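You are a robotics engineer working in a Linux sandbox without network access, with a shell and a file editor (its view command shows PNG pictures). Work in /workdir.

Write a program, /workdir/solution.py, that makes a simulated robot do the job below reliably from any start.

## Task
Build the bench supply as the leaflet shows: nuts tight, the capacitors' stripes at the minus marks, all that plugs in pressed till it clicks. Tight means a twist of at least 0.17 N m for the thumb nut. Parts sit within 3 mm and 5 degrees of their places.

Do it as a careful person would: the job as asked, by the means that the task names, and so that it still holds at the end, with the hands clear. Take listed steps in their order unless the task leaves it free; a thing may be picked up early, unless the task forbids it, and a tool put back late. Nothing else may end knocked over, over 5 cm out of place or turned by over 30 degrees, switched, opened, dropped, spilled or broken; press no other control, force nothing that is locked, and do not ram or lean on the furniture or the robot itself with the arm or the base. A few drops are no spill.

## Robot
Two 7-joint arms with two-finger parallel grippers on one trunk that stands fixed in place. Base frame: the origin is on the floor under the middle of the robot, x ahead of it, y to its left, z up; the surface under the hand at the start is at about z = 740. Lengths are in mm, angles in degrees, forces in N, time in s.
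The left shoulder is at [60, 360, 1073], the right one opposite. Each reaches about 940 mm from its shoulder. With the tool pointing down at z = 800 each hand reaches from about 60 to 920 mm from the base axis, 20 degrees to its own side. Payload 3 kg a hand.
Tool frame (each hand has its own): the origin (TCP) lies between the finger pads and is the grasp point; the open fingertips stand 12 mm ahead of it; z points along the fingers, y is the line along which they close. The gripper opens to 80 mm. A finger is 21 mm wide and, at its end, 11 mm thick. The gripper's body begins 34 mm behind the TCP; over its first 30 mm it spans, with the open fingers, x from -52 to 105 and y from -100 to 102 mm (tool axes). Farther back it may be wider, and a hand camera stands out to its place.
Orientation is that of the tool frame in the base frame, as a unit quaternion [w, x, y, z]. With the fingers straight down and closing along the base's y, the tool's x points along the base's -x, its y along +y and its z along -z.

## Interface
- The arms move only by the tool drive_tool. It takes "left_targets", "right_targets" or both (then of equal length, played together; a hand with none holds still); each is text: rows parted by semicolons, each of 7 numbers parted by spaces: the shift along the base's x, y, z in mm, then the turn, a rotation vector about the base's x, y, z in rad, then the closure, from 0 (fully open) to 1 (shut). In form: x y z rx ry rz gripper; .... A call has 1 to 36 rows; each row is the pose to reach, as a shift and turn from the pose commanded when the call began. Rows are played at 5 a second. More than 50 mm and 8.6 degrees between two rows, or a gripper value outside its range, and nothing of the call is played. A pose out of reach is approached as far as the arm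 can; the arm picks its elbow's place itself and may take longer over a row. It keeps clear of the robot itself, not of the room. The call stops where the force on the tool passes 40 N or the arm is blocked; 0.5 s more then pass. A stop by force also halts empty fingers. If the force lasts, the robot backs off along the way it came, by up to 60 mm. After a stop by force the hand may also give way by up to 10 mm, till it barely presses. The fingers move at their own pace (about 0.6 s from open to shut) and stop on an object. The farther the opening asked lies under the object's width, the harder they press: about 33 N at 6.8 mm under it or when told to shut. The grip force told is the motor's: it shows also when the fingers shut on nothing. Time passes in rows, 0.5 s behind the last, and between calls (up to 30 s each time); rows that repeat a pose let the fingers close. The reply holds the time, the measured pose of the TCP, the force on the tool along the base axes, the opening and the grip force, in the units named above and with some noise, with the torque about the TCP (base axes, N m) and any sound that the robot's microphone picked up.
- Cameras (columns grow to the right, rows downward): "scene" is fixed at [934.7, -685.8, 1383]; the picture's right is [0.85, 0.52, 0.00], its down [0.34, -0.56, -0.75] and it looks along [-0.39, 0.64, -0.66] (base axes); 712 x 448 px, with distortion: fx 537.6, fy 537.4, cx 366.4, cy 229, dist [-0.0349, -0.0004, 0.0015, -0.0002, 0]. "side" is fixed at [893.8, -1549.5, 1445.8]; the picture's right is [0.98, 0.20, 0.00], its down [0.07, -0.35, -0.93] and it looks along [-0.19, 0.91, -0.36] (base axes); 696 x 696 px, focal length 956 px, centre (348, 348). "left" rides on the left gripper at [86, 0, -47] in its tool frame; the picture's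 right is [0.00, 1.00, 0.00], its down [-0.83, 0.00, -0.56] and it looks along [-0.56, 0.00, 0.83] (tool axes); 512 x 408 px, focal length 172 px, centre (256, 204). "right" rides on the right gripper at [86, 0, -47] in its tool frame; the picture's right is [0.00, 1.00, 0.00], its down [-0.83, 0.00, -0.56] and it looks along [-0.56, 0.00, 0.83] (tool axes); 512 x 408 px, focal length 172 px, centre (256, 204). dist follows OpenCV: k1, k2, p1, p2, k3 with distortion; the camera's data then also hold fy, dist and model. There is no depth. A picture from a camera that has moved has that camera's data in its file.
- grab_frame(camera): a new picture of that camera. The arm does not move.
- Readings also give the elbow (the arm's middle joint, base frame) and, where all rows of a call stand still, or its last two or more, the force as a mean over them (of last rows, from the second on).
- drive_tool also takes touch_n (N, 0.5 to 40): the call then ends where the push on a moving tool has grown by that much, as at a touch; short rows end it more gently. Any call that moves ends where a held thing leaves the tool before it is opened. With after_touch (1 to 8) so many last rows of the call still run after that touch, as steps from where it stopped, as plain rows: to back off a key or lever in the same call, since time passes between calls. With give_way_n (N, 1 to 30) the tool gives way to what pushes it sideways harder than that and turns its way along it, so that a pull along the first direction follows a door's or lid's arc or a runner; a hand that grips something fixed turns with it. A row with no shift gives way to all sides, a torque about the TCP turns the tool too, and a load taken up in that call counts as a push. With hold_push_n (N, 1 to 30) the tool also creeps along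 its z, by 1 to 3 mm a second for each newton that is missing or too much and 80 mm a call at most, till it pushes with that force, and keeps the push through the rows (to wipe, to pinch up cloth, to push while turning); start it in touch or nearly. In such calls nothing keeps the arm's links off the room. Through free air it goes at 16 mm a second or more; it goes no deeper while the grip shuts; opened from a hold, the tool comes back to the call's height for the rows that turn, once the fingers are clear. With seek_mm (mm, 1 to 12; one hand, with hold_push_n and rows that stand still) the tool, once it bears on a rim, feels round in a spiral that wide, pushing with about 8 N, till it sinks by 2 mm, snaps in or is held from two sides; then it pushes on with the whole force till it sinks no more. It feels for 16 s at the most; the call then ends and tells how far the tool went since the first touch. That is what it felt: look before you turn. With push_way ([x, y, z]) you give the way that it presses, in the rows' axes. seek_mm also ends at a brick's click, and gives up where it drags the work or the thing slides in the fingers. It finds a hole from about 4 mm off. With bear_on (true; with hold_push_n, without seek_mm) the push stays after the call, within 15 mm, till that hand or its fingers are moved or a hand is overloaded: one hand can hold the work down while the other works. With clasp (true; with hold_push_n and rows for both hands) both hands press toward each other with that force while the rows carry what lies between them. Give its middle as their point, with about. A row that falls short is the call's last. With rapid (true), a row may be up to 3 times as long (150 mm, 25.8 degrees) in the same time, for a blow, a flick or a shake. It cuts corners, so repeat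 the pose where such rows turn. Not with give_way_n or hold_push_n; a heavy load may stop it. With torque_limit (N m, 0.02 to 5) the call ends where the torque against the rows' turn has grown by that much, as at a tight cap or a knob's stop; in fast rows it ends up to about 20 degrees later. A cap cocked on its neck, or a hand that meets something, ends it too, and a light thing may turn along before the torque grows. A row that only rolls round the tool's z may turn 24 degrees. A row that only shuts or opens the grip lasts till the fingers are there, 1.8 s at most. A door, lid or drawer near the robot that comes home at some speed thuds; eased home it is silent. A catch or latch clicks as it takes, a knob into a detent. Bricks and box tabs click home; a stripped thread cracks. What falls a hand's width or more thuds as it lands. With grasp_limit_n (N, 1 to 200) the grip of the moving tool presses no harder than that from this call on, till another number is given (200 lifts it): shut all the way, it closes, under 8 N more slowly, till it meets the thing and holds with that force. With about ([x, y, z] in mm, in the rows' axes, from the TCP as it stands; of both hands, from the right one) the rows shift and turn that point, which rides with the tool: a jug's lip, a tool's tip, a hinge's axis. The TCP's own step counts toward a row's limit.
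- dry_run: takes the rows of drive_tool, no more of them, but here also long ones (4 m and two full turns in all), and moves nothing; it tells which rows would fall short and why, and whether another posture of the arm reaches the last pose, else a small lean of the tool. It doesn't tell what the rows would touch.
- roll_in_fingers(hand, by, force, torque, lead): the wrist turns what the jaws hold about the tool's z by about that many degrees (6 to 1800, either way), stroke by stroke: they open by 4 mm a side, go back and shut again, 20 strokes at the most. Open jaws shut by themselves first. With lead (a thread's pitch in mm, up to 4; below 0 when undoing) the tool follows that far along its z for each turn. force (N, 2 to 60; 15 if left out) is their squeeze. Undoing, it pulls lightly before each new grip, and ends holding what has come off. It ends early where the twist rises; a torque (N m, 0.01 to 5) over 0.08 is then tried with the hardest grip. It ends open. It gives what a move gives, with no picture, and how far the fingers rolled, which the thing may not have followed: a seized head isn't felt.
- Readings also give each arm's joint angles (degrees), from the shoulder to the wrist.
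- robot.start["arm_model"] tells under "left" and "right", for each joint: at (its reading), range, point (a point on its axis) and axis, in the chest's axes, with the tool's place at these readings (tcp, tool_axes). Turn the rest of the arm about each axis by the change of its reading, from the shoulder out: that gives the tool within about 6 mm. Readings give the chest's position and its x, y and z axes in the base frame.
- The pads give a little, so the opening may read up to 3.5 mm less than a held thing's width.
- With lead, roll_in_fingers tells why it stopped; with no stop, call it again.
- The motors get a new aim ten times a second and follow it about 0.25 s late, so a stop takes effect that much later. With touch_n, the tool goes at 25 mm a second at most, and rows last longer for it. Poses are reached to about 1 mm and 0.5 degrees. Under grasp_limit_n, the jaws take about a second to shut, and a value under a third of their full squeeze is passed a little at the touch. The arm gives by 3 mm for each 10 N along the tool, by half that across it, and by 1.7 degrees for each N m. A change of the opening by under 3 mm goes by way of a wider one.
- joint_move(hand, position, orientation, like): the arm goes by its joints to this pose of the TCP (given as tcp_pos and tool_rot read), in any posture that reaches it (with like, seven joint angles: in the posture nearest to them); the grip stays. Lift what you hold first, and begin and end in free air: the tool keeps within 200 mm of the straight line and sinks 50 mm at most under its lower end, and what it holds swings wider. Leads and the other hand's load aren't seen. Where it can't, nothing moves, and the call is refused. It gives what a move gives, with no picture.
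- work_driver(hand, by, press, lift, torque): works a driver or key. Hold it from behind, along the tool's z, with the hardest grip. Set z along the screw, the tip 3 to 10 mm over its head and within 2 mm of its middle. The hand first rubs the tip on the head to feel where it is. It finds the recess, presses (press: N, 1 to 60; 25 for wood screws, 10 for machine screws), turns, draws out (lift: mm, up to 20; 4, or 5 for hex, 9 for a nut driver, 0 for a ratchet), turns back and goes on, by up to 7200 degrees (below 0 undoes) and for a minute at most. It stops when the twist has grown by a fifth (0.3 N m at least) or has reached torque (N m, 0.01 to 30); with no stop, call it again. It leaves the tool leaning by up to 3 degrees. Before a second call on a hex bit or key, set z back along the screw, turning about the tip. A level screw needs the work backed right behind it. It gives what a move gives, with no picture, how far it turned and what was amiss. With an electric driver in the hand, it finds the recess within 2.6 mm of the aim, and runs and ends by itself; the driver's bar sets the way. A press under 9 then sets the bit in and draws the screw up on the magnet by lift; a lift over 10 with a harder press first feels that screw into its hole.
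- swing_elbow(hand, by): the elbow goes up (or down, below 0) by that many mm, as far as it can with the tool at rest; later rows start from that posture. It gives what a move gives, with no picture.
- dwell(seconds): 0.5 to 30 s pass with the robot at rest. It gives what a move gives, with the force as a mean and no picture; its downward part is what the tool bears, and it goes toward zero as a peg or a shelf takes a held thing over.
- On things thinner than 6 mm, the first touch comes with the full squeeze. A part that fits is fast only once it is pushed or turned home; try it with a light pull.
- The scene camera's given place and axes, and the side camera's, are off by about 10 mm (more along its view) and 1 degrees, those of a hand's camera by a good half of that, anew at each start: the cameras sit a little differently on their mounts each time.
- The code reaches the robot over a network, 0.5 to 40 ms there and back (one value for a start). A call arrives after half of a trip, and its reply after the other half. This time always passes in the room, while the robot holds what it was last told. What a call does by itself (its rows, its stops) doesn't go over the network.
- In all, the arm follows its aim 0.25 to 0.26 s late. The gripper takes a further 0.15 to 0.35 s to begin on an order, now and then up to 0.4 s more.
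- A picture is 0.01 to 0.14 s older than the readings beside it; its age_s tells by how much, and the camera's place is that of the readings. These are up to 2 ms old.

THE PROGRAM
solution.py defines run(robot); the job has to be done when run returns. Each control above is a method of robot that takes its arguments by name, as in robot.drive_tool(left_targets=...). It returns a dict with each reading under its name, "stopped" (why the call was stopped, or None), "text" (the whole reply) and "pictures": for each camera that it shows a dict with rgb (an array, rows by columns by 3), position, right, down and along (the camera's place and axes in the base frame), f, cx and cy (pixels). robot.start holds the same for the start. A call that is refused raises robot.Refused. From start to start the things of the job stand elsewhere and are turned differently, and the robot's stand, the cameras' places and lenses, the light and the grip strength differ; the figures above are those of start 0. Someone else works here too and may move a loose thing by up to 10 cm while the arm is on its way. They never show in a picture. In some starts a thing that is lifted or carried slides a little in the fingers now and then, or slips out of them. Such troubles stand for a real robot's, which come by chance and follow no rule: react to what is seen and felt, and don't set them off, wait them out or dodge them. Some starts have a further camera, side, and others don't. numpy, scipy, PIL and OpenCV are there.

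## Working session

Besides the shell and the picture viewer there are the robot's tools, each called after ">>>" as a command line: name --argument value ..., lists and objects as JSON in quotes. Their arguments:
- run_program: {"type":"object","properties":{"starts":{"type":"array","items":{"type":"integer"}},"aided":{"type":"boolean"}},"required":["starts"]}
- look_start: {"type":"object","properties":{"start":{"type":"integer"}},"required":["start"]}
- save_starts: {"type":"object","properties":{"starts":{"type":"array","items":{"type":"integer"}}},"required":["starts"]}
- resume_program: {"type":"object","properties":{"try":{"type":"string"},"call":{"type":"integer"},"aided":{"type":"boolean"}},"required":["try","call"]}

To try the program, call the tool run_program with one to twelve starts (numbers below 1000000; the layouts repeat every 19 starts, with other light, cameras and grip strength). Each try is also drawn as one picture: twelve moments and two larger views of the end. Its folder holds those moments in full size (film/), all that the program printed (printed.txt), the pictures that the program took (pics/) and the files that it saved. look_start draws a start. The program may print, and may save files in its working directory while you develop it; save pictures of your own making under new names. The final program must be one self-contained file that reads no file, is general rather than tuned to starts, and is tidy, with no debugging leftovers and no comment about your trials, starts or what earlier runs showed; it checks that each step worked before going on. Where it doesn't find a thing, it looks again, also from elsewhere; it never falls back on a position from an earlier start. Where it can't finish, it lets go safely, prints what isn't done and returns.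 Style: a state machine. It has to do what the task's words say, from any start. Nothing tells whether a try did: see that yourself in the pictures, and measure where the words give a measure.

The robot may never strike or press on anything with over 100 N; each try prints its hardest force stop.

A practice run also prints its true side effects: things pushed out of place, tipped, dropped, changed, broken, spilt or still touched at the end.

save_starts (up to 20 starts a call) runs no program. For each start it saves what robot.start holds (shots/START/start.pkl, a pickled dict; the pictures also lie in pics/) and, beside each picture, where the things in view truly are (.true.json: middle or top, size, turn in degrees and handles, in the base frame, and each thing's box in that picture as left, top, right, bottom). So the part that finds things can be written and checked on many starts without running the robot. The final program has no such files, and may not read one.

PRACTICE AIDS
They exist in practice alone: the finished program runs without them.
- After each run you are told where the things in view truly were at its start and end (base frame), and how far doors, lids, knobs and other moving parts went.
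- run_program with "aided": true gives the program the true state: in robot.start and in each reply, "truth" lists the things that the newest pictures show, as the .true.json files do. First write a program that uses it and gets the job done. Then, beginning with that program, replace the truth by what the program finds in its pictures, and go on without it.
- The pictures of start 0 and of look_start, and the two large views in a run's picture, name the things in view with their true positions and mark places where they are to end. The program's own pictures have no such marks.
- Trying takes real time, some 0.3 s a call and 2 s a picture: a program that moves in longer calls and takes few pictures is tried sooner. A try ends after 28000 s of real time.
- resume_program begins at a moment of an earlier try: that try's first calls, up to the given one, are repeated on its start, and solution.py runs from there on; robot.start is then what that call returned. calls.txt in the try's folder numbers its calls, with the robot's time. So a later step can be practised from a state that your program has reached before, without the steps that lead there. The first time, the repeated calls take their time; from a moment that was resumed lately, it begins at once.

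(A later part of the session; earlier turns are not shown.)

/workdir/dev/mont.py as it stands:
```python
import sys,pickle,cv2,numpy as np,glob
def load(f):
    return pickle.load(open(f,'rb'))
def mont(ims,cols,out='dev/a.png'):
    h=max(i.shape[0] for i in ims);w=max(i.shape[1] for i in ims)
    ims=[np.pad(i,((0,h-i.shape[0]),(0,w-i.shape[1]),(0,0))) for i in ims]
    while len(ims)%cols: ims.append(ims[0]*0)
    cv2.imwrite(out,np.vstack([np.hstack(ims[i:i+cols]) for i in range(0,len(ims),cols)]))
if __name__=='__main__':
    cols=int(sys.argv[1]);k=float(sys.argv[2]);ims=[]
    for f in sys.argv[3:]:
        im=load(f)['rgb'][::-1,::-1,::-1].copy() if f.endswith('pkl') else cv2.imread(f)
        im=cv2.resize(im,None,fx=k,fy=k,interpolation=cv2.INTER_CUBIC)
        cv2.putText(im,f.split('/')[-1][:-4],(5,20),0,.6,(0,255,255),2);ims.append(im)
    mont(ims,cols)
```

```bash
cd /workdir && cat src/a_geom.py src/b_shapes.py src/c_parts.py
```

```text
"""Builds the bench supply: a state machine that finds, picks, sets and checks each part."""
import itertools
import math
import re
from dataclasses import dataclass, field
from enum import Enum
from functools import cache, cached_property

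import cv2
import numpy as np
from scipy.optimize import least_squares
from scipy.spatial.transform import Rotation

TABLE = 740.0
UP = np.array([0.0, 0.0, 1.0])


# ---------------------------------------------------------------- poses (4 x 4, mm, degrees)

def shift(x=0.0, y=0.0, z=0.0):
    pose = np.eye(4)
    pose[:3, 3] = x, y, z
    return pose


def spin(vector):
    pose = np.eye(4)
    pose[:3, :3] = Rotation.from_rotvec(vector).as_matrix()
    return pose


def turn(axis, degrees):
    return spin(np.radians(degrees) * np.eye(3)["xyz".index(axis)])


def placed(x, y, z, yaw=0.0):
    return shift(x, y, z) @ turn("z", yaw)


def moved(values):
    """A shift along and a turn about the three axes."""
    return shift(*values[:3]) @ spin(np.radians(values[3:]))


def raised(pose, height):
    return shift(z=height) @ pose


def inverse(pose):
    back = np.eye(4)
    back[:3, :3] = pose[:3, :3].T
    back[:3, 3] = -pose[:3, 3] @ pose[:3, :3]
    return back


def carry(pose, points):
    return np.asarray(points, float) @ pose[:3, :3].T + pose[:3, 3]


def twist(start, goal):
    """The turn from start to goal, as a rotation vector in the base frame."""
    return Rotation.from_matrix(goal[:3, :3] @ start[:3, :3].T).as_rotvec()


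def angle(start, goal):
    return math.degrees(np.linalg.norm(twist(start, goal)))


def distance(start, goal):
    return float(np.linalg.norm(goal[:3, 3] - start[:3, 3]))


def off_line(point, start, end):
    """How far the point is from the line that runs from start to end."""
    way = end - start
    return float(np.linalg.norm(start + way * np.clip((point - start) @ way / (way @ way + 1e-9), 0, 1) - point))


def between(start, goal, share):
    pose = spin(twist(start, goal) * share) @ start
    pose[:3, 3] = start[:3, 3] + (goal[:3, 3] - start[:3, 3]) * share
    return pose


def yaw_of(pose):
    return math.degrees(math.atan2(pose[1, 0] - pose[0, 1], pose[0, 0] + pose[1, 1]))


def tilt_of(pose):
    return math.degrees(math.acos(np.clip(pose[2, 2], -1, 1)))


def wrap(degrees, period=360.0):
    return (degrees + period / 2) % period - period / 2


def pointing_down(yaw, lean=0.0):
    """Fingers down and leaning ahead by lean; the camera is behind them, looking toward yaw."""
    return turn("z", yaw) @ turn("y", 180 - lean)


def heading_of(tool):
    """The yaw and lean that pointing_down would take for this pose of a tool."""
    yaw = math.degrees(math.atan2(-tool[0, 1], tool[1, 1]))
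    ahead = (turn("z", -yaw) @ tool)[:3, 2]
    return yaw, math.degrees(math.atan2(ahead[0], -ahead[2]))


# ---------------------------------------------------------------- shapes

def segment(start, end, spacing=3.0):
    start, end = np.array(start, float), np.array(end, float)
    length = np.linalg.norm(end - start)
    count = int(np.clip(length / spacing, 3, 16))
    along = (np.arange(count)[:, None] + 1) / (count + 1)
    return np.hstack([start + (end - start) * along, np.tile((end - start) / length, (count, 1))])


def circle(radius, z, at=(0, 0)):
    a = np.linspace(0, 2 * np.pi, int(np.clip(radius * 3, 12, 40)), endpoint=False)
    cos, sin = np.cos(a), np.sin(a)
    return np.c_[at[0] + radius * cos, at[1] + radius * sin, 0 * a + z, -sin, cos, 0 * a]


def corners(size, at):
    return [(at[0] + i * size[0] / 2, at[1] + j * size[1] / 2)
            for i, j in ((-1, -1), (1, -1), (1, 1), (-1, 1))]


def rectangle(size, z, at=(0, 0)):
    c = corners(size, at)
    return np.vstack([segment((*c[i - 1], z), (*c[i], z)) for i in range(4)])


class Box:
    """An upright box. Edges are rows of a point and its tangent."""

    def __init__(self, size, low, high, at=(0, 0), drawn=True):
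        self.size, self.low, self.high, self.at, self.drawn = size, low, high, at, drawn
        self.middle = np.array([*at, (low + high) / 2])
        self.half = np.array([*size, high - low]) / 2
        self.lines = np.vstack([rectangle(size, low, at), rectangle(size, high, at)]
                               + [segment((*c, low), (*c, high)) for c in corners(size, at)
                                  if high - low > 5])

    def edges(self, eye):
        return self.lines

    def hides(self, points, rays, margin):
        near = (self.middle - self.half - margin - points) / rays
        far = (self.middle + self.half + margin - points) / rays
        return np.maximum(np.minimum(near, far).max(1), 0) < np.minimum(np.maximum(near, far).min(1), 1)

    def gap(self, points):
        out = np.abs(points - self.middle) - self.half
        return np.linalg.norm(np.maximum(out, 0), axis=1) + np.minimum(out.max(1), 0)

    def skin(self, spacing):
        axes = [np.linspace(-h, h, math.ceil(2 * h / spacing) + 1) for h in self.half]
        grid = np.stack(np.meshgrid(*axes), -1).reshape(-1, 3)
        return self.middle + grid[(np.abs(grid) > self.half - 1e-6).any(1)]


class Cylinder:
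    """An upright cylinder."""

    def __init__(self, radius, low, high, at=(0, 0), drawn=True):
        self.radius, self.low, self.high, self.at, self.drawn = radius, low, high, at, drawn
        self.lines = np.vstack([circle(radius, low, at), circle(radius, high, at)])

    def edges(self, eye):
        way = eye[:2] - self.at
        if self.high - self.low < 5 or np.hypot(*way) <= self.radius:
            return self.lines
        bearing, spread = math.atan2(way[1], way[0]), math.acos(self.radius / np.hypot(*way))
        sides = [self.at + self.radius * np.array([math.cos(a), math.sin(a)])
                 for a in (bearing - spread, bearing + spread)]
        return np.vstack([self.lines] + [segment((*s, self.low), (*s, self.high), 2) for s in sides])

    def hides(self, points, rays, margin):
        flat = points[:, :2] - self.at
        a, b = (rays[:, :2] ** 2).sum(1), (flat * rays[:, :2]).sum(1)
        square = b * b - a * ((flat ** 2).sum(1) - (self.radius + margin) ** 2)
        root = np.sqrt(np.maximum(square, 0))
        low = (self.low - margin - points[:, 2]) / rays[:, 2]
        high = (self.high + margin - points[:, 2]) / rays[:, 2]
        enter = np.maximum(np.maximum((-b - root) / a, np.minimum(low, high)), 0)
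        return (square > 0) & (enter < np.minimum(np.minimum((root - b) / a, np.maximum(low, high)), 1))

    def gap(self, points):
        out = np.c_[np.linalg.norm(points[:, :2] - self.at, axis=1) - self.radius,
                    np.maximum(self.low - points[:, 2], points[:, 2] - self.high)]
        return np.linalg.norm(np.maximum(out, 0), axis=1) + np.minimum(out.max(1), 0)

    def skin(self, spacing):
        heights = np.linspace(self.low, self.high, math.ceil((self.high - self.low) / spacing) + 1)
        return np.vstack([circle(self.radius, z, self.at)[:, :3] for z in heights])


def hidden(solids, points, eye, margin):
    rays = eye - points
    rays[np.abs(rays) < 1e-6] = 1e-6
    out = np.zeros(len(points), bool)
    for solid in solids:
        out |= solid.hides(points, rays, margin)
    return out


# ---------------------------------------------------------------- the parts

@dataclass(eq=False)
class Kind:
    """A part's shape about the middle of the face it sits on; x runs along the chassis.

    face holds points of its top that have its colour: log red/green, log blue/green and log
    brightness, all against the bench. It looks the same again when turned by period (0: round).
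    """
    name: str
    solids: list
    face: np.ndarray
    colour: tuple
    marks: list = field(default_factory=list)
    period: float = 0.0

    def edges(self, eye):
        return np.vstack([s.edges(eye) for s in self.solids if s.drawn] + self.marks)

    @cached_property
    def skin(self):
        return np.vstack([solid.skin(4.0) for solid in self.solids])

    @cached_property
    def outline(self):
        """The level edges that show from straight above."""
        edges = np.vstack([s.lines[s.lines[:, 2] == s.high] for s in self.solids if s.drawn] + self.marks)
        return edges[~hidden(self.solids, edges[:, :3], 1e4 * UP, -0.25)]

    @cached_property
    def stands(self):
        """Whether it can stand on the bench, having no pins."""
        return self.skin[:, 2].min() > -1

    @cached_property
    def radius(self):
        return float(np.linalg.norm(self.skin[:, :2], axis=1).max())


@dataclass(eq=False)
class Thing:
    """A part in the room. Once it is built in, base is the thing that it sits on."""
    kind: Kind
    pose: np.ndarray
    base: "Thing" = None

    def skin(self):
        return carry(self.pose, self.kind.skin)

    def gap(self, points):
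        local = carry(inverse(self.pose), points)
        return np.min([solid.gap(local) for solid in self.kind.solids], axis=0)


def pins(spread):
    return [Cylinder(1.5, -7, 0, (0, y), drawn=False) for y in (-spread, spread)]


TALL_STUD, SHORT_STUDS = (-95, 44), ((-117, -43), (43, -43))
FUSE_HOLDER, SINK_SEAT, FAN_SLOT = (-42, 45), (-3, 45), (43, 45)
PANEL_SLOTS = ((101, -66), (101, 66))
SOCKETS = (-45, -15, 14, 44)
WINDOW, SHAFTS = (0, 36), ((0, -9.7), (0, -46.7))
WHITE, WOOD = (0.03, -0.07, 0.25), (0.28, -0.42, 0.0)

CHASSIS = Kind("chassis", [
    Box((270, 154.4), 6.5, 9), *[Box((270, 2.8), 6.5, 18, (0, y)) for y in (-78.6, 78.6)],
    Cylinder(3, 9, 69, TALL_STUD), *[Cylinder(2.5, 9, 42, at) for at in SHORT_STUDS],
    Cylinder(8.8, 9, 43, FUSE_HOLDER), Box((24.1, 48.1), 9, 17, SINK_SEAT),
    Box((22.2, 52), 9, 22, FAN_SLOT), *[Box((52, 12), 9, 17, at) for at in PANEL_SLOTS]],
    rectangle((150, 40), 9, (-10, -20)), (-0.26, 0.2, -0.3), [circle(30, 9.4, TALL_STUD)], 360)
BOARD = Kind("board", [Box((186, 56), 0, 2), Box((116.2, 22.2), 2, 10), Box((20, 9), 2, 11, (-78, -22))],
             rectangle((130, 50), 2), (-0.62, -0.32, -1.0),
             [circle(3.4, 2, (x, 0)) for x in (-80, 80)]
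             + [circle(2.5, 10, (x, y)) for x in SOCKETS for y in (-5, 5)], 360)
PANEL = Kind("panel", [Box((56.4, 140.3), 40, 42.8), *[Box((39.6, 3), 0, 40, (0, y)) for y in (-66, 66)],
                       *[Cylinder(3, 43, 56, at, drawn=False) for at in SHAFTS]],
             rectangle((46, 130), 43), (0.04, -0.15, 0.1), [rectangle((35.8, 30.3), 42.8, WINDOW)], 360)
LOW_RACK = Kind("low rack", [Box((150, 42), 0, 11)], rectangle((130, 34), 11), WOOD, [], 180)
HIGH_RACK = Kind("high rack", [Box((150, 60), 0, 32)], rectangle((80, 46), 32), WOOD, [], 180)
TEST_RIG = Kind("test rig", [Box((99, 92), 12, 46), Box((136, 113), 0, 12, drawn=False)],
                rectangle((88, 80), 46), (0.0, 0.12, -0.8), [], 180)
SPACER = Kind("spacer", [Cylinder(7, 0, 14)], circle(5.2, 14), WHITE, [circle(3.4, 13.7)])
RING = Kind("transformer", [Cylinder(29.2, 7, 24), Cylinder(24, 0, 30, drawn=False)],
            circle(20, 30), (0.55, -0.45, -0.3))
DISC = Kind("clamp disc", [Cylinder(21.8, 0, 2), Cylinder(8.7, 2, 12)], circle(16, 2), WHITE, [circle(4, 11.7)])
NUT = Kind("thumb nut", [Cylinder(12, 7, 15.6), Cylinder(8, 0, 7, drawn=False)],
           circle(7.5, 15.6), (0.22, -0.78, -0.2), [circle(3.5, 15.6)])
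CAPACITOR = Kind("capacitor", [Cylinder(10.9, 0.5, 34.5), *pins(5)], circle(5, 34.5), (0.02, 0.0, 0.1),
                 [circle(8.8, 34.7)])
RECTIFIER = Kind("rectifier", [Box((19.6, 21.4), 0.3, 13.7), *pins(5)], circle(7, 13.7), (-0.02, 0.09, -0.5), [], 180)
RELAY = Kind("relay", [Box((19.6, 25.6), 0.3, 21.7), *pins(5)], circle(6, 21.7), (-0.69, 0.39, 0.05), [], 180)
FUSE = Kind("fuse carrier", [Cylinder(8.2, 0, 12.8), Cylinder(4, -27, 0, drawn=False)],
            circle(4, 12.8), (0.1, -0.88, 0.1))
SINK = Kind("heat sink", [Box((29.8, 49.8), 0, 44.7, drawn=False), *pins(15),
                          *[Box((29.8, 1.5), 0, 44.7, (0, y)) for y in (-24.15, 24.15)]],
            rectangle((1, 40), 44.7), (0.0, 0.0, 0.0),
            [segment((3 * x, 6.04 * fin + y, 44.7), (14.9 * x, 6.04 * fin + y, 44.7))
             for x in (-1, 1) for y in (-0.75, 0.75) for fin in range(-3, 4)]
            + [segment((x, 6.04 * fin + 1, 44.7), (x, 6.04 * fin + 5, 44.7))
               for x in (-2.5, 2.5) for fin in range(-4, 4)], 180)
FAN = Kind("fan", [Box((12, 41), 0, 41)], rectangle((4, 30), 41), (0.0, 0.12, -1.0), [], 180)
METER = Kind("meter", [Box((42.7, 37), 16, 28.3), Box((33.5, 28), 0, 16)], circle(11, 28.3), WHITE,
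             [rectangle((37.3, 30.2), 28.4)], 180)
RED_KNOB = Kind("red knob", [Cylinder(10.1, 0.5, 16.6)], circle(6, 16.6), (1.2, 0.0, -0.55))
BLUE_KNOB = Kind("blue knob", [Cylinder(10.1, 0.5, 16.6)], circle(6, 16.6), (-0.5, 0.6, -0.45))
```

```bash
cd /workdir && cat src/d_view.py src/e_find.py
```

```text
# ---------------------------------------------------------------- pictures

class View:
    """One picture of a hand camera, with the hand's pose and opening at that moment."""

    def __init__(self, picture, tool, opening, mount, bench_colour):
        self.rgb = np.ascontiguousarray(picture["rgb"])
        self.colours = self.rgb.astype(np.float32)
        self.focal = picture["f"]
        self.centre = np.array([picture["cx"], picture["cy"]]) - 0.5
        self.told = shift(*picture["position"])
        self.told[:3, :3] = Rotation.from_matrix(
            np.stack([picture["right"], picture["down"], picture["along"]], 1)).as_matrix()
        self.tool, self.opening, self.hand = tool, opening, HAND_BODY + fingers(opening)
        self.bench_colour = bench_colour
        self.remount(mount)

    def remount(self, mount):
        self.pose = self.told @ mount
        self.eye = self.pose[:3, 3]
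        self.open = np.pad(np.ones(np.array(self.rgb.shape[:2]) - 8, np.uint8), 4)
        for solid in self.hand:
            pixels = self.project(carry(self.tool, solid.skin(20.0))).clip(-1e4, 1e4)
            cv2.fillConvexPoly(self.open, cv2.convexHull(pixels.astype(np.int32)), 0)

    def project(self, points):
        local = (points - self.eye) @ self.pose[:3, :3]
        return local[..., :2] / np.maximum(local[..., 2:], 1.0) * self.focal + self.centre

    def shows(self, pixels):
        """Which pixels lie in the picture and off the hand."""
        return cv2.remap(self.open, pixels.astype(np.float32), None, cv2.INTER_NEAREST) > 0

    def worth(self, points):
        """Near and steep views of a place count for more."""
        way = (self.eye - points).astype(np.float32)
        return (200 * way[..., 2] / np.einsum("...i,...i", way, way)) ** 2

    def clear(self, points, things=()):
        """Which points neither the hand nor one of the things hides."""
        pixels = self.project(points)
        free = ((pixels >= 5) & (pixels < np.array(self.rgb.shape[1::-1]) - 5)).all(-1)
        middle = points.mean(0)
        spread = np.linalg.norm(points - middle, axis=1).max()
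        near = [t for t in things if off_line(t.pose[:2, 3], middle[:2], self.eye[:2]) < t.kind.radius + spread]
        for solids, pose in [(self.hand, self.tool)] + [(t.kind.solids, t.pose) for t in near]:
            back = inverse(pose)
            free &= ~hidden(solids, carry(back, points), carry(back, self.eye), 0.8)
        return free

    def sample(self, pixels):
        return cv2.remap(self.colours, pixels.astype(np.float32), None, cv2.INTER_CUBIC)


HAND_BODY = (Box((64, 204), -100, -34), Box((24, 36), -90, -42, (-42, 0)))


@cache
def fingers(opening):
    """The fingers in the tool frame."""
    return tuple(Box((21, outer - inner), low, high, (0, side * (opening + inner + outer) / 2))
                 for inner, outer, low, high in ((0, 11, -8, 12), (2, 17, -16, -2), (4, 22, -24, -10), (4, 27, -34, -20))
                 for side in (-1, 1))


def calibrate(views):
    """Finds how the camera really sits on its hand, from points seen in several of the views."""
    sift, found = cv2.SIFT_create(contrastThreshold=0.02, enable_precise_upscale=True), []
    mask = np.full(views[0].rgb.shape[:2], 255, np.uint8)
    mask[250:, :200] = mask[250:, 320:] = mask[350:] = 0
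    for view in views:
        keys, looks = sift.detectAndCompute(cv2.cvtColor(view.rgb, cv2.COLOR_RGB2GRAY), mask)
        rays = np.c_[(np.array([k.pt for k in keys]) - view.centre) / view.focal, np.ones(len(keys))]
        found.append((rays, np.sqrt(looks / looks.sum(1, keepdims=True))))
    pairs = [(i, j, found[i][0][a.queryIdx], found[j][0][a.trainIdx])
             for i, j in itertools.combinations(range(len(views)), 2)
             for a, b in cv2.BFMatcher().knnMatch(found[i][1], found[j][1], k=2)
             if a.distance < 0.72 * b.distance]
    first, second, rays_a, rays_b = map(np.array, zip(*pairs))

    def misses(x):
        poses = np.array([view.told for view in views]) @ moved(x)
        one, two = poses[first], poses[second]
        a = np.einsum("nij,nj->ni", one[:, :3, :3], rays_a)
        b = np.einsum("nij,nj->ni", two[:, :3, :3], rays_b)
        base, normal = two[:, :3, 3] - one[:, :3, 3], np.cross(a, b)
        lines = np.c_[np.einsum("nij,ni->nj", one[:, :3, :2], np.cross(b, base)),
                      np.einsum("nij,ni->nj", two[:, :3, :2], np.cross(base, a))]
        depths = [(np.cross(base, ray) * normal).sum(1) / ((normal ** 2).sum(1) + 1e-12) for ray in (b, a)]
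        error = (base * normal).sum(1) / (np.linalg.norm(lines, axis=1) + 1e-9) * views[0].focal
        return error, (np.minimum(*depths) > 40) & (depths[0] < 1500), one[:, :3, 3] + a * depths[0][:, None]

    x, scale = np.zeros(6), np.array([6, 6, 6, 1.1, 1.1, 1.1])
    for limit in (8, 3, 1.5, 0.8, 0.6):
        error, ahead, points = misses(x)
        good = ahead & (np.abs(error) < limit)
        x = least_squares(lambda x: np.r_[misses(x)[0][good], 0.2 * x / scale], x,
                          loss="soft_l1", f_scale=limit / 4, x_scale=scale).x
    return moved(x), points[good]


def edge_pixels(view, kind, pose, others):
    """The model's edge points that this view shows: points, pixels and normals in the picture."""
    eye = carry(inverse(pose), view.eye)
    edges = kind.edges(eye)
    edges = edges[~hidden(kind.solids, edges[:, :3], eye, -0.25)]
    points = carry(pose, edges[:, :3])
    pixels = view.project(points)
    tangents = view.project(carry(pose, edges[:, :3] + 0.1 * edges[:, 3:])) - pixels
    lengths = np.linalg.norm(tangents, axis=1)
    keep = view.clear(points, others) & (lengths > 0.015)
    normals = tangents[keep][:, ::-1] * (1, -1) / lengths[keep, None]
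    return edges[keep, :3], pixels[keep], normals


def nearest_edges(view, pixels, normals, reach):
    """How far along each normal the picture has an edge, and how strong it is."""
    steps = np.arange(-reach - 1.5, reach + 1.6, 0.5)
    lines = pixels[:, None] + steps[None, :, None] * normals[:, None]
    across = (normals[:, ::-1] * (-1, 1))[:, None]
    profile = sum(view.sample(lines + k * across) for k in (-1, 0, 1)) / 3
    slope = np.linalg.norm(profile[:, 3:] - profile[:, :-3], axis=2)
    offsets = (steps[3:] + steps[:-3]) / 2
    peaks = (slope[:, 1:-1] >= slope[:, 2:]) & (slope[:, 1:-1] >= slope[:, :-2])
    best = (np.sqrt(slope[:, 1:-1]) * peaks * np.exp(-0.5 * (offsets[1:-1] / reach) ** 2)).argmax(1) + 1
    rows = np.arange(len(pixels))
    before, top, after = (slope[rows, best + k] for k in (-1, 0, 1))
    fine = np.clip(0.25 * (before - after) / np.minimum(before - 2 * top + after, -1e-6), -0.5, 0.5)
    return offsets[best] + fine, top * peaks[rows, best - 1]


def match_edges(kind, pose_at, freedom, views, others, reaches):
    """Finds the values x at which the model, at pose_at(x, view), lies on the edges in the views.

    freedom tells how far each value may stray. Returns x and the share of edges borne out.
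    """
    x, prior = np.zeros(len(freedom)), np.diag(0.5 / np.square(freedom))
    for reach in reaches:
        slopes, errors, strengths = [], [], []
        for view in views:
            points, pixels, normals = edge_pixels(view, kind, pose_at(x, view), others)
            if len(points) < 5:
                continue
            error, strength = nearest_edges(view, pixels, normals, reach)
            nudged = [view.project(carry(pose_at(x + 0.01 * unit, view), points)) for unit in np.eye(len(x))]
            slopes.append(((np.array(nudged) - pixels) * normals).sum(2).T / 0.01)
            errors.append(error)
            strengths.append(strength)
        if not errors:
            return x, 0.0
        slope, error = np.vstack(slopes), np.concatenate(errors)
        trust, step = np.clip((np.concatenate(strengths) - 8) / 25, 0, 1), 0 * x
        for _ in range(6):
            weight = trust / (1 + ((error - slope @ step) / (0.3 * reach)) ** 2) ** 2
            step = np.linalg.solve(slope.T @ (slope * weight[:, None]) + prior,
                                   slope.T @ (weight * error) - prior @ x)
        x = x + step
    return x, float(np.mean((np.abs(error - slope @ step) < 0.8) & (trust > 0.1)))


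def fit(kind, pose, views, others=(), freedom=None, axes=None, reaches=(4, 3, 2, 1.5, 1.5)):
    """The pose near this one that the views bear out best, and the share of its edges that they do.

    freedom tells how far it may shift along and turn about the axes; without it, it stays standing.
    """
    freedom = np.array(freedom or (20, 20, 0, 0, 0, 20 if kind.period else 0), float)
    axes = shift(*pose[:3, 3]) if axes is None else axes
    local, free = inverse(axes) @ pose, np.eye(6)[freedom > 0]

    def pose_at(x, _):
        return axes @ moved(x @ free) @ local

    x, share = match_edges(kind, pose_at, freedom[freedom > 0], views, others, reaches)
    return pose_at(x, None), share


def refine_mount(views, thing):
    """The last correction to a camera's mount, from a known thing that stands on the bench."""
    def pose_at(x, view):
        return view.pose @ inverse(view.pose @ moved(x[:6])) @ thing.pose @ placed(x[6], x[7], 0, x[8])

    freedom = (1, 1, 2, 0.2, 0.2, 0.2, 20, 20, 20)
    return moved(match_edges(thing.kind, pose_at, freedom, views, (), (4, 3, 2, 1.5, 1.5, 1.5))[0][:6])


# ---------------------------------------------------------------- finding things

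class Area:
    """A level patch of the bench as all the views together show it from above."""

    def __init__(self, views, frame, half, step=1.0):
        self.views, self.frame, self.step = views, frame, step
        self.grid = np.stack(np.meshgrid(*[np.arange(-h, h, step) for h in half]), -1)
        self.fields = {}

    def points(self, height):
        return carry(self.frame, np.dstack([self.grid, np.full(self.grid.shape[:2], height)]))

    def edge_field(self, height):
        """At each place, the direction (as twice its angle) and sureness of an edge at that height."""
        if height not in self.fields:
            points = self.points(height).astype(np.float32)
            total, weights = 0.0, 1e-9
            for view in self.views:
                pixels = view.project(points)
                weight = view.worth(points) * cv2.erode(view.shows(pixels).astype(np.float32), None)
                picture = view.sample(pixels)
                gx, gy = (cv2.Sobel(picture, cv2.CV_32F, *order) for order in ((1, 0), (0, 1)))
                xx, yy, xy = (np.einsum("ijk,ijk->ij", a, b) for a, b in ((gx, gx), (gy, gy), (gx, gy)))
                total = total + np.array([xx - yy, 2 * xy]) * (weight / (xx + yy + 70 ** 2))
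                weights = weights + weight
            self.fields[height] = (total / weights).astype(np.float32)
        return self.fields[height]

    def scores(self, kind, rest, yaw):
        """How well the part's outline lies on the edges, for each place of its middle."""
        outline, size = kind.outline, math.ceil(kind.radius / self.step) + 1
        cells = np.rint(carry(turn("z", yaw), outline[:, :3])[:, :2] / self.step).astype(int) + size
        doubled = 2 * (np.arctan2(outline[:, 4], outline[:, 3]) + math.radians(yaw))
        total, heights = 0.0, 3 * np.rint((rest + outline[:, 2]) / 3)
        for height in np.unique(heights):
            level = heights == height
            if level.mean() < 0.1:
                continue
            for edges, wave in zip(self.edge_field(height), (np.cos, np.sin)):
                stencil = np.zeros((2 * size + 1,) * 2, np.float32)
                np.add.at(stencil, (cells[level, 1], cells[level, 0]), -wave(doubled[level]))
                total = total + cv2.filter2D(edges, -1, stencil, borderType=cv2.BORDER_CONSTANT)
        return total / len(outline)

    def candidates(self, kind, rest, count):
        """The poses where the part's outline fits best."""
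        turns = math.ceil(math.radians(kind.period) * kind.radius / (3 * self.step)) or 1
        yaws = np.arange(turns) * kind.period / turns
        scores = np.array([self.scores(kind, rest, yaw) for yaw in yaws])
        best, which = scores.max(0), scores.argmax(0)
        peaks = np.argwhere(best >= cv2.dilate(best, np.ones((9, 9))))
        peaks = peaks[np.argsort(-best[tuple(peaks.T)])][:count]
        return [self.frame @ placed(*self.grid[i, j], rest, yaws[which[i, j]]) for i, j in peaks]


def colour_of(points, views, others=()):
    """The colour of these points in each view that shows them, and the worth of those views."""
    colours, weights = [], []
    for view in views:
        shown = points[view.clear(points, others)]
        if len(shown) > len(points) / 3:
            red, green, blue = np.log(np.median(view.sample(view.project(shown)[None])[0], axis=0).clip(0) + 4)
            colours.append(np.array([red - green, blue - green, (red + green + blue) / 3]) - view.bench_colour)
            weights.append(float(view.worth(shown).mean()))
    return np.reshape(colours, (-1, 3)), np.array(weights)


def likeness(kind, pose, views, others):
    """From 0 to 1: whether the part's top has its colour at this pose."""
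    colours, weights = colour_of(carry(pose, kind.face[:, :3]), views, others)
    spread = np.r_[0.13 + 0.3 * np.abs(kind.colour[:2]), 0.55]
    alike = np.exp(-0.5 * (((colours - kind.colour) / spread) ** 2).sum(1))
    return float(alike @ weights / (weights.sum() + 1e-12))


def judge(kind, pose, views, others):
    """Fits the part near this pose; returns the pose and, from 0 to 1, how sure it is to be there."""
    face = carry(pose, kind.face[:, :3])
    views = sorted(views, key=lambda view: -view.worth(face).mean() * view.clear(face, others).mean())[:6]
    if likeness(kind, pose, views, others) < 0.03:
        return pose, 0.0
    pose, share = fit(kind, pose, views, others, reaches=(3, 2, 1.5))
    return pose, share * likeness(kind, pose, views, others) ** 0.3


def search(kind, rest, area, others):
    """All the places in the area where such a part may stand at that height, the surest first."""
    found = []
    for pose in area.candidates(kind, rest, 30 if kind.radius < 50 else 8):
        body = carry(pose, kind.skin[kind.skin[:, 2] > 1])
        if all(thing.gap(body).min() > -4.5 for thing in others):
            turns = (0, 180) if kind.period == 360 else (0,)
            found += [judge(kind, pose @ turn("z", yaw), area.views, others) for yaw in turns]
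    return sorted(found, key=lambda entry: -entry[1])


def find_leaflet(points, front):
    """The steep plane that most of the points lie on: its normal toward front and a point on it."""
    points = points[(points[:, 2] > TABLE + 20) & (points[:, 2] < TABLE + 300)]
    best, chance = points[:0], np.random.default_rng(0)
    for _ in range(400 if len(points) > 30 else 0):
        a, b, c = points[chance.choice(len(points), 3, replace=False)]
        normal = np.cross(b - a, c - a)
        normal /= np.linalg.norm(normal) + 1e-9
        near = points[np.abs((points - a) @ normal) < 2]
        if 0.1 < abs(normal[2]) < 0.8 and len(near) > len(best):
            best = near
    if len(best) < 30:
        return None
    middle = best.mean(0)
    normal = np.linalg.svd(best - middle, full_matrices=False)[2][2]
    return normal * np.sign((front - middle) @ normal), middle


def stripe_contrast(pose, views, others):
    """How much paler a capacitor at this pose is on its -y side than next to it."""
    bearings = np.radians(np.array([-50, -40, -8, 0, 8, 40, 50]) - 90)
    ways = np.c_[np.cos(bearings), np.sin(bearings), 0 * bearings] @ pose[:3, :3].T
    side = pose[:3, 3] + 10.9 * ways + np.arange(10, 30, 4)[:, None, None] * UP
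    total, weights = 0.0, 0.05
    for view in views:
        sight = (view.eye - side[2, 3]) / np.linalg.norm(view.eye - side[2, 3])
        flanks = [i for i in (0, 1, 5, 6) if ways[i] @ sight > 0.3]
        if flanks and ways[3] @ sight > 0.35 and view.clear(side.reshape(-1, 3), others).all():
            colours = np.log(view.sample(view.project(side)).clip(0) + 4)
            pale = np.median(colours[..., 2] - 0.6 * colours[..., 0], axis=0)
            total += (ways[3] @ sight) * (pale[2:5].min() - pale[flanks].mean())
            weights += ways[3] @ sight
    return total / weights


def dial_yaw(thing, views, others):
    """The yaw of the meter, counted so that its letter, which is below the middle, stands upright."""
    below, above = (colour_of(carry(thing.pose, circle(1.2, 28.3, (0, y))[:, :3]), views, others) for y in (-4, 4))
    brightness = [colours[:, 2] @ weights / (weights.sum() + 1e-12) for colours, weights in (below, above)]
    return yaw_of(thing.pose) + 180 * (brightness[0] > brightness[1])
```

```bash
cd /workdir && cat src/g_bench.py dev/hook.py dev/trace.py dev/off.py
```

```text
# ---------------------------------------------------------------- the bench

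# What there is to find: the kind, how many, and how high above the bench they stand.
STOCK = ((BOARD, 1, 12), (PANEL, 1, 0), (RING, 1, 0), (DISC, 1, 0), (SINK, 1, 32), (RELAY, 1, 32),
         (FUSE, 1, 32), (CAPACITOR, 2, 11), (RECTIFIER, 1, 11), (METER, 1, 0), (NUT, 3, 0), (SPACER, 2, 0),
         (FAN, 1, 0), (RED_KNOB, 1, 0), (BLUE_KNOB, 1, 0), (HIGH_RACK, 1, 0), (LOW_RACK, 1, 0), (TEST_RIG, 1, 0))
FURNITURE = (HIGH_RACK, LOW_RACK, TEST_RIG)
SURE, LIKELY = 0.5, 0.38

# The rest of the hand in the tool frame: its middle, the camera and the wrist.
HAND_BULK = (Box((30, 60), -40, -29.5), Box((73, 50), -90, -34, (68.5, 0)), Box((110, 110), -260, -100))
HAND_CORNERS = np.vstack([solid.skin(500.0) for solid in HAND_BODY + HAND_BULK])


def find_chassis(views):
    """The pose of the chassis, from single views that need not be exact; None if they do not show it."""
    for view in views:
        area = Area([view], shift(550, 0, TABLE), (400, 600), 4.0)
        fits = [fit(CHASSIS, pose, [view], freedom=(20, 20, 20, 3, 3, 20)) for pose in area.candidates(CHASSIS, 0, 3)]
        pose, share = max(fits, key=lambda entry: entry[1])
        if share > 0.6:
            return placed(*pose[:2, 3], TABLE, yaw_of(pose))
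    return None


class Bench:
    """What is known of the things on the bench."""

    def __init__(self, chassis):
        self.chassis, self.things, self.leaflet, self.cleared = chassis, [chassis], None, []

    def all(self, kind):
        return [thing for thing in self.things if thing.kind is kind]

    def loose(self, kind):
        return [thing for thing in self.all(kind) if thing.base is None]

    def others(self, thing):
        return [other for other in self.things if other is not thing]

    def missing(self):
        return [kind for kind, count, _ in STOCK if kind not in FURNITURE and len(self.all(kind)) < count]

    def move(self, thing, pose):
        """Notes a new pose of the thing, and of all that is built on it."""
        for rider in self.things:
            if rider.base is thing:
                self.move(rider, pose @ inverse(thing.pose) @ rider.pose)
        thing.pose = pose

    def take_stock(self, views, least):
        """Searches the views for all that is not yet known."""
        areas = [Area(views, self.chassis.pose @ shift(60, 50), (470, 230), step) for step in (1.3, 2.6)]
        known = len(self.things)
        for kind, count, rest in STOCK:
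            if len(self.all(kind)) == count:
                continue
            for pose, sureness in search(kind, rest, areas[kind.radius > 50], self.things):
                enough = sureness > (0.25 if kind in FURNITURE else least)
                if enough and len(self.all(kind)) < count and all(distance(pose, t.pose) > 12 for t in self.all(kind)):
                    self.things.append(Thing(kind, pose))
        for thing in self.things[known:]:
            self.orient(thing, views)

    def review(self, views):
        """Forgets the loose things that the views show to be gone, and searches for all that is missing."""
        for thing in [t for t in self.things[1:] if t.base is None and t.kind not in FURNITURE]:
            others = self.others(thing)
            in_sight = colour_of(carry(thing.pose, thing.kind.face[:, :3]), views, others)[1].sum() > 1
            if in_sight and judge(thing.kind, thing.pose, views, others)[1] < 0.25:
                self.things.remove(thing)
        self.take_stock(views, LIKELY)

    def orient(self, thing, views):
        """Settles the turn that the outline leaves open. Parts pinned in a rack lie along it."""
        kind, place, others = thing.kind, thing.pose[:3, 3], self.others(thing)
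        along, yaw = yaw_of(self.chassis.pose), yaw_of(thing.pose)
        racks = [yaw_of(t.pose) for t in others if t.kind in FURNITURE and t.gap(place[None])[0] < 2]
        if kind is CAPACITOR:
            yaws = racks[0] + np.array([0, 180]) if racks else np.arange(0, 360, 5)
            contrast, yaw = max((stripe_contrast(placed(*place, yaw), views, others), yaw) for yaw in yaws)
            if contrast < 0.4:
                self.things.remove(thing)
        elif kind is METER:
            yaw = dial_yaw(thing, views, others)
        elif kind.period == 180:
            yaw = along + wrap((racks[0] if racks and abs(wrap(racks[0] - yaw, 180)) < 6 else yaw) - along, 180)
        thing.pose = placed(*place, yaw)

    def obstacles(self, without):
        return np.vstack([thing.skin() for thing in self.others(without)])

    def before_leaflet(self, points):
        return ((points - self.leaflet[1]) @ self.leaflet[0]).min() if self.leaflet else math.inf

    def room(self, tool, opening, obstacles, most):
        """How far the hand stays from the obstacles, the bench and the leaflet at this pose.

        What is lower than the fingertips does not count for the fingers.
        """
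        corners = carry(tool, HAND_CORNERS)
        tips = carry(tool, [(x, y, 12) for x in (-10.5, 10.5) for y in (-opening / 2 - 11, opening / 2 + 11)])
        gaps = [most, corners[:, 2].min() - TABLE - 4, self.before_leaflet(np.vstack([corners, tips]))]
        for solids, lowest, span in ((HAND_BODY + HAND_BULK, corners[:, 2].min() - most, 230),
                                     (fingers(opening), tips[:, 2].min() - 1, 90)):
            near = (obstacles[:, 2] > lowest) & (np.abs(obstacles[:, :2] - tool[:2, 3]) < span).all(1)
            points = carry(inverse(tool), obstacles[near])
            gaps += [solid.gap(points).min(initial=most) for solid in solids]
        return float(min(gaps))

    def passes(self, tool, load, obstacles):
        """Whether the hand and its load (points in the tool frame) are well above all that is near."""
        points = carry(tool, load)
        near = (np.abs(obstacles[:, :2] - tool[:2, 3]) < np.abs(points[:, :2] - tool[:2, 3]).max(0) + 35).all(1)
        return (points[:, 2].min() > obstacles[near, 2].max(initial=TABLE + 35) + 14
                and self.before_leaflet(points) > 15 and self.room(tool, 80.0, obstacles, 15.0) > 14)

    def free_spots(self, without):
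        """The places that parts were taken from, those with the most room around them first."""
        obstacles = self.obstacles(without)[:, :2]
        return sorted(self.cleared, key=lambda spot: -min(np.linalg.norm(obstacles - spot[:2], axis=1).min(),
                                                          self.before_leaflet(spot) - 60))


import pickle, time, os
def log(*a): print(*a,file=open('log.txt','a'))
def fmt(T): return '[%.1f %.1f %.1f | yaw %.1f tilt %.1f]'%(T[0,3],T[1,3],T[2,3]-TABLE,yaw_of(T if T[2,2]>0 else T@turn('y',180)),tilt_of(T if T[2,2]>0 else T@turn('y',180)))
import re
class Spy:
    def __init__(s,r): s.r=r;s.start=r.start;s.Refused=r.Refused;s.n=0;s.truth=r.start.get('truth')
    def __getattr__(s,k):
        f=getattr(s.r,k)
        def g(**kw):
            rep=f(**kw)
            if k!='dry_run': s.n+=1
            if rep.get('truth'): s.truth=rep['truth']
            if k=='grab_frame': return rep
            h=kw.get('hand') or ('left' if 'left_targets' in kw else 'right' if 'right_targets' in kw else None)
            o={a:b for a,b in kw.items() if not a.endswith('targets') and a!='hand'}
            ex=[l for l in rep['text'].split('\n') if not re.match(r'(time|left|right|chest)[ _:]',l)]
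            rows=kw.get(f'{h}_targets','').split(';')
            if h and 'time' in rep:
                p=rep[h+'_tcp_pos'];log('   #%d t=%.0f %s %s n=%d last=%s %s -> %.1f %.1f %.1f F%s M%s op %.1f g %.0f %s'%(s.n,rep['time'],k[:5],h[0],len(rows),[round(float(v),1) for v in rows[-1].split()[:3]],o or '',p[0],p[1],p[2]-TABLE,rep[h+'_wrist_force'],rep[h+'_moment'],rep[h+'_opening'],rep[h+'_grasp_force'],' / '.join(ex)))
            else: log('   #%d'%s.n,k,o,' / '.join(ex))
            return rep
        return g
_look=Arm.look;_cnt=[0]
def _look2(self):
    v=_look(self);_cnt[0]+=1;v.name='w%03d_%s'%(_cnt[0],self.side)
    pickle.dump(dict(rgb=v.rgb,told=v.told,tool=v.tool,opening=v.opening,pose=v.pose,f=v.focal,bench=v.bench_colour),open(v.name+'.pkl','wb'));log('   look',v.name);return v
Arm.look=_look2
def overlay(v,things,name=None,others=(),k=4):
    px=np.vstack([edge_pixels(v,t.kind,t.pose,[o for o in list(things)+list(others) if o is not t])[1] for t in things])
    if not len(px): return
    lo=np.maximum(px.min(0)-14,0).astype(int);hi=(px.max(0)+14).astype(int);k=min(500/(hi-lo)[0],400/(hi-lo)[1])
    im=cv2.resize(v.rgb[lo[1]:hi[1],lo[0]:hi[0],::-1],None,fx=k,fy=k,interpolation=cv2.INTER_CUBIC)
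    for a in px: cv2.circle(im,tuple(((a-lo+.5)*k-.5).round().astype(int).tolist()),1,(255,0,255),-1)
    im=im[::-1,::-1].copy()
    if name: cv2.putText(im,name,(3,14),0,.5,(0,255,255),1);cv2.imwrite('o_%s.png'%name,im)
    return im
def B(u,w,z): return np.array([(u+w)*.70711,(w-u)*.70711,z])
TR={'supply chassis':('CHASSIS',0),'ring transformer':('RING',0),'clamp disc':('DISC',0),'board spacer':('SPACER',0),'regulator board':('BOARD',12),'cooling fan':('FAN',0),'thumb nut':('NUT',0),'smoothing capacitor':('CAPACITOR',11),'square rectifier':('RECTIFIER',11),'cube relay':('RELAY',32),'fuse carrier':('FUSE',32),'heat sink':('SINK',32)}
def from_truth(tr): return [Thing(globals()[TR[t['name']][0]],placed(*t['centre'][:2],TABLE+TR[t['name']][1],t['yaw'])) for t in tr if t['name'] in TR]
_depth=[0]
def _wrap_state(name):
    f=getattr(Job,name)
    def g(self,*a):
        t0=time.process_time();log('>>',name,self.todo[0].kind.name if self.todo else '')
        try: r=f(self,*a)
        except Exception as e: log('!! TROUBLE',name,repr(e));raise
        if name=='choose' and self.plan:
            p=self.plan;log('plan',p.thing.kind.name,p.step.fixing.name,p.arm.side,'score %.2f ease %.2f/%.2f tip %s w %s skew %s lean %s yaw %.0f->%.0f open %s/%s cpu %.0f'%(p.score,p.pick.ease,p.end.ease,p.grip.tip,p.grip.width,p.grip.skew,p.lean,p.pick.stance[3],p.end.stance[3],round(p.pick.opening),round(p.end.opening),time.process_time()-t0),fmt(p.thing.pose))
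        if name in('survey','search'):
            log('stock',[(t.kind.name,fmt(t.pose)) for t in self.bench.things if t.base is None],'missing',[k.name for k in self.bench.missing()],'cpu %.0f'%(time.process_time()-t0),'call',self.robot.n)
        if name in('survey','search','check'):
            b=self.bench;pickle.dump(dict(things=[(t.kind.name,t.pose,b.things.index(t.base) if t.base else None) for t in b.things],leaflet=b.leaflet,cleared=b.cleared,mounts={a.side:a.mount for a in self.arms},colours={a.side:a.bench_colour for a in self.arms},todo=len(self.todo),arm=self.arm.side,rested=bool(self.todo and self.todo[0].rested)),open('st_%03d.pkl'%self.robot.n,'wb'))
        return r
    setattr(Job,name,g)
for _s in State:
    if _s is not State.DONE: _wrap_state(_s.value)
import sys
_fit=fit
def fit(kind,pose,views,others=(),freedom=None,axes=None,**k):
    p,q=_fit(kind,pose,views,others,freedom,axes,**k);who=sys._getframe(1).f_code.co_name
    if who.startswith('check'):
        A=axes if axes is not None else pose;d=(p[:3,3]-pose[:3,3])@A[:3,:3];r=np.degrees(twist(pose,p))@A[:3,:3]
        log('fit',who,kind.name,d.round(1),r.round(1),'%.2f'%q)
    return p,q
_judge=judge
def judge(kind,pose,views,others):
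    p,q=_judge(kind,pose,views,others);who=sys._getframe(1).f_code.co_name
    if who in('pick','check'): log('judge',who,kind.name,(inverse(pose)@p)[:3,3].round(1),'%.1f'%wrap(yaw_of(p)-yaw_of(pose)),'%.2f'%q)
    return p,q
_drive=Arm.drive;_job=[None]
def _drive2(self,*a,**k):
    r=_drive(self,*a,**k);j=_job[0]
    if j and j.held is not None and j.plan and ('touch_n' in k or 'hold_push_n' in k):
        e=inverse(j.base().pose@j.plan.seat)@self.pose@j.held;log('      err',e[:3,3].round(1),np.degrees(twist(np.eye(4),e)).round(1))
    return r
Arm.drive=_drive2
def run(robot):
    j=_job[0]=Job(Spy(robot))
    if 'STATE' in globals():
        S=STATE;K={v.name:v for v in globals().values() if isinstance(v,Kind)};T=[Thing(K[n],p) for n,p,_ in S['things']]
        for t,(_,_,i) in zip(T,S['things']): t.base=None if i is None else T[i]
        b=j.bench=Bench(T[0]);b.things=T;b.leaflet=S['leaflet'];b.cleared=S['cleared'];j.todo=j.todo[len(j.todo)-S['todo']:];j.todo[0].rested=S['rested']
        for a in j.arms: a.mount=S['mounts'][a.side];a.bench_colour=S['colours'][a.side]
        j.arms.sort(key=lambda a:a.side!=S['arm']);j.survey=lambda:State.CHOOSE
    j.run();log('END',len(j.todo),j.sounds)
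import glob,sys,os,json
sys.path.insert(0,'/workdir/dev')
for _f in sorted(glob.glob('/workdir/src/*.py')): exec(compile(open(_f).read(),_f,'exec'))
exec(open('/workdir/dev/hook.py').read())
from mont import mont
def loadview(f,mount=None):
    d=pickle.load(open(f,'rb'))
    if 'told' in d:
        T=d['told'];v=View(dict(rgb=d['rgb'],f=d['f'],cx=256,cy=204,position=T[:3,3],right=T[:3,0],down=T[:3,1],along=T[:3,2]),d['tool'],d['opening'],inverse(T)@d['pose'] if mount is None else mount,d.get('bench',np.zeros(3)))
    else:
        w,x,y,z=d['rot'];T=shift(*d['tcp']);T[:3,:3]=Rotation.from_quat([x,y,z,w]).as_matrix();v=View(d,T,d.get('opening') or 80,mount,np.zeros(3))
    v.name=os.path.basename(f)[:-4];return v
def oldviews(d):
    V={}
    for h in('left','right'):
        x=np.load(f'{d}/cal_{h}.npy');V[h]=[loadview(f,shift(*x[:3])@spin(x[3:])) for f in sorted(glob.glob(f'{d}/v*_{h}.pkl'))]
    return V
def W(run,n,mount=None): return loadview(glob.glob(f'/workdir/runs/{run}/w{n:03d}_*.pkl')[0],mount)
def show(run,ns,cols=3,k=1,crop=None):
    ims=[]
    for n in ns:
        v=W(run,n);im=v.rgb[::-1,::-1,::-1]
        if crop: im=im[crop[1]:crop[3],crop[0]:crop[2]]
        im=cv2.resize(im,None,fx=k,fy=k,interpolation=cv2.INTER_CUBIC);cv2.putText(im,v.name,(3,14),0,.5,(0,255,255),1);ims.append(im)
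    mont(ims,cols,'/workdir/dev/a.png')
KINDS={v.name:v for v in list(globals().values()) if isinstance(v,Kind)}
def ortho(V,F,half,z,step=1.0,things=()):
    A=Area(V,F,half,step);P=A.points(z).astype(np.float32);tot=0;ws=1e-9
    for v in V:
        px=v.project(P);w=(v.worth(P)*v.shows(px))**2;tot=tot+v.sample(px)*w[...,None]*np.exp(5-v.bench_colour[2])**(1 if v.bench_colour[2] else 0);ws=ws+w
    im=(tot/ws[...,None]).clip(0,255).astype(np.uint8)[...,::-1].copy()
    for t in things:
        for p in carry(inverse(F)@t.pose,t.kind.outline[:,:3]): cv2.circle(im,(int(round((p[0]+half[0])/step)),int(round((p[1]+half[1])/step))),0,(255,0,255),-1)
    return im[::-1].copy()
```

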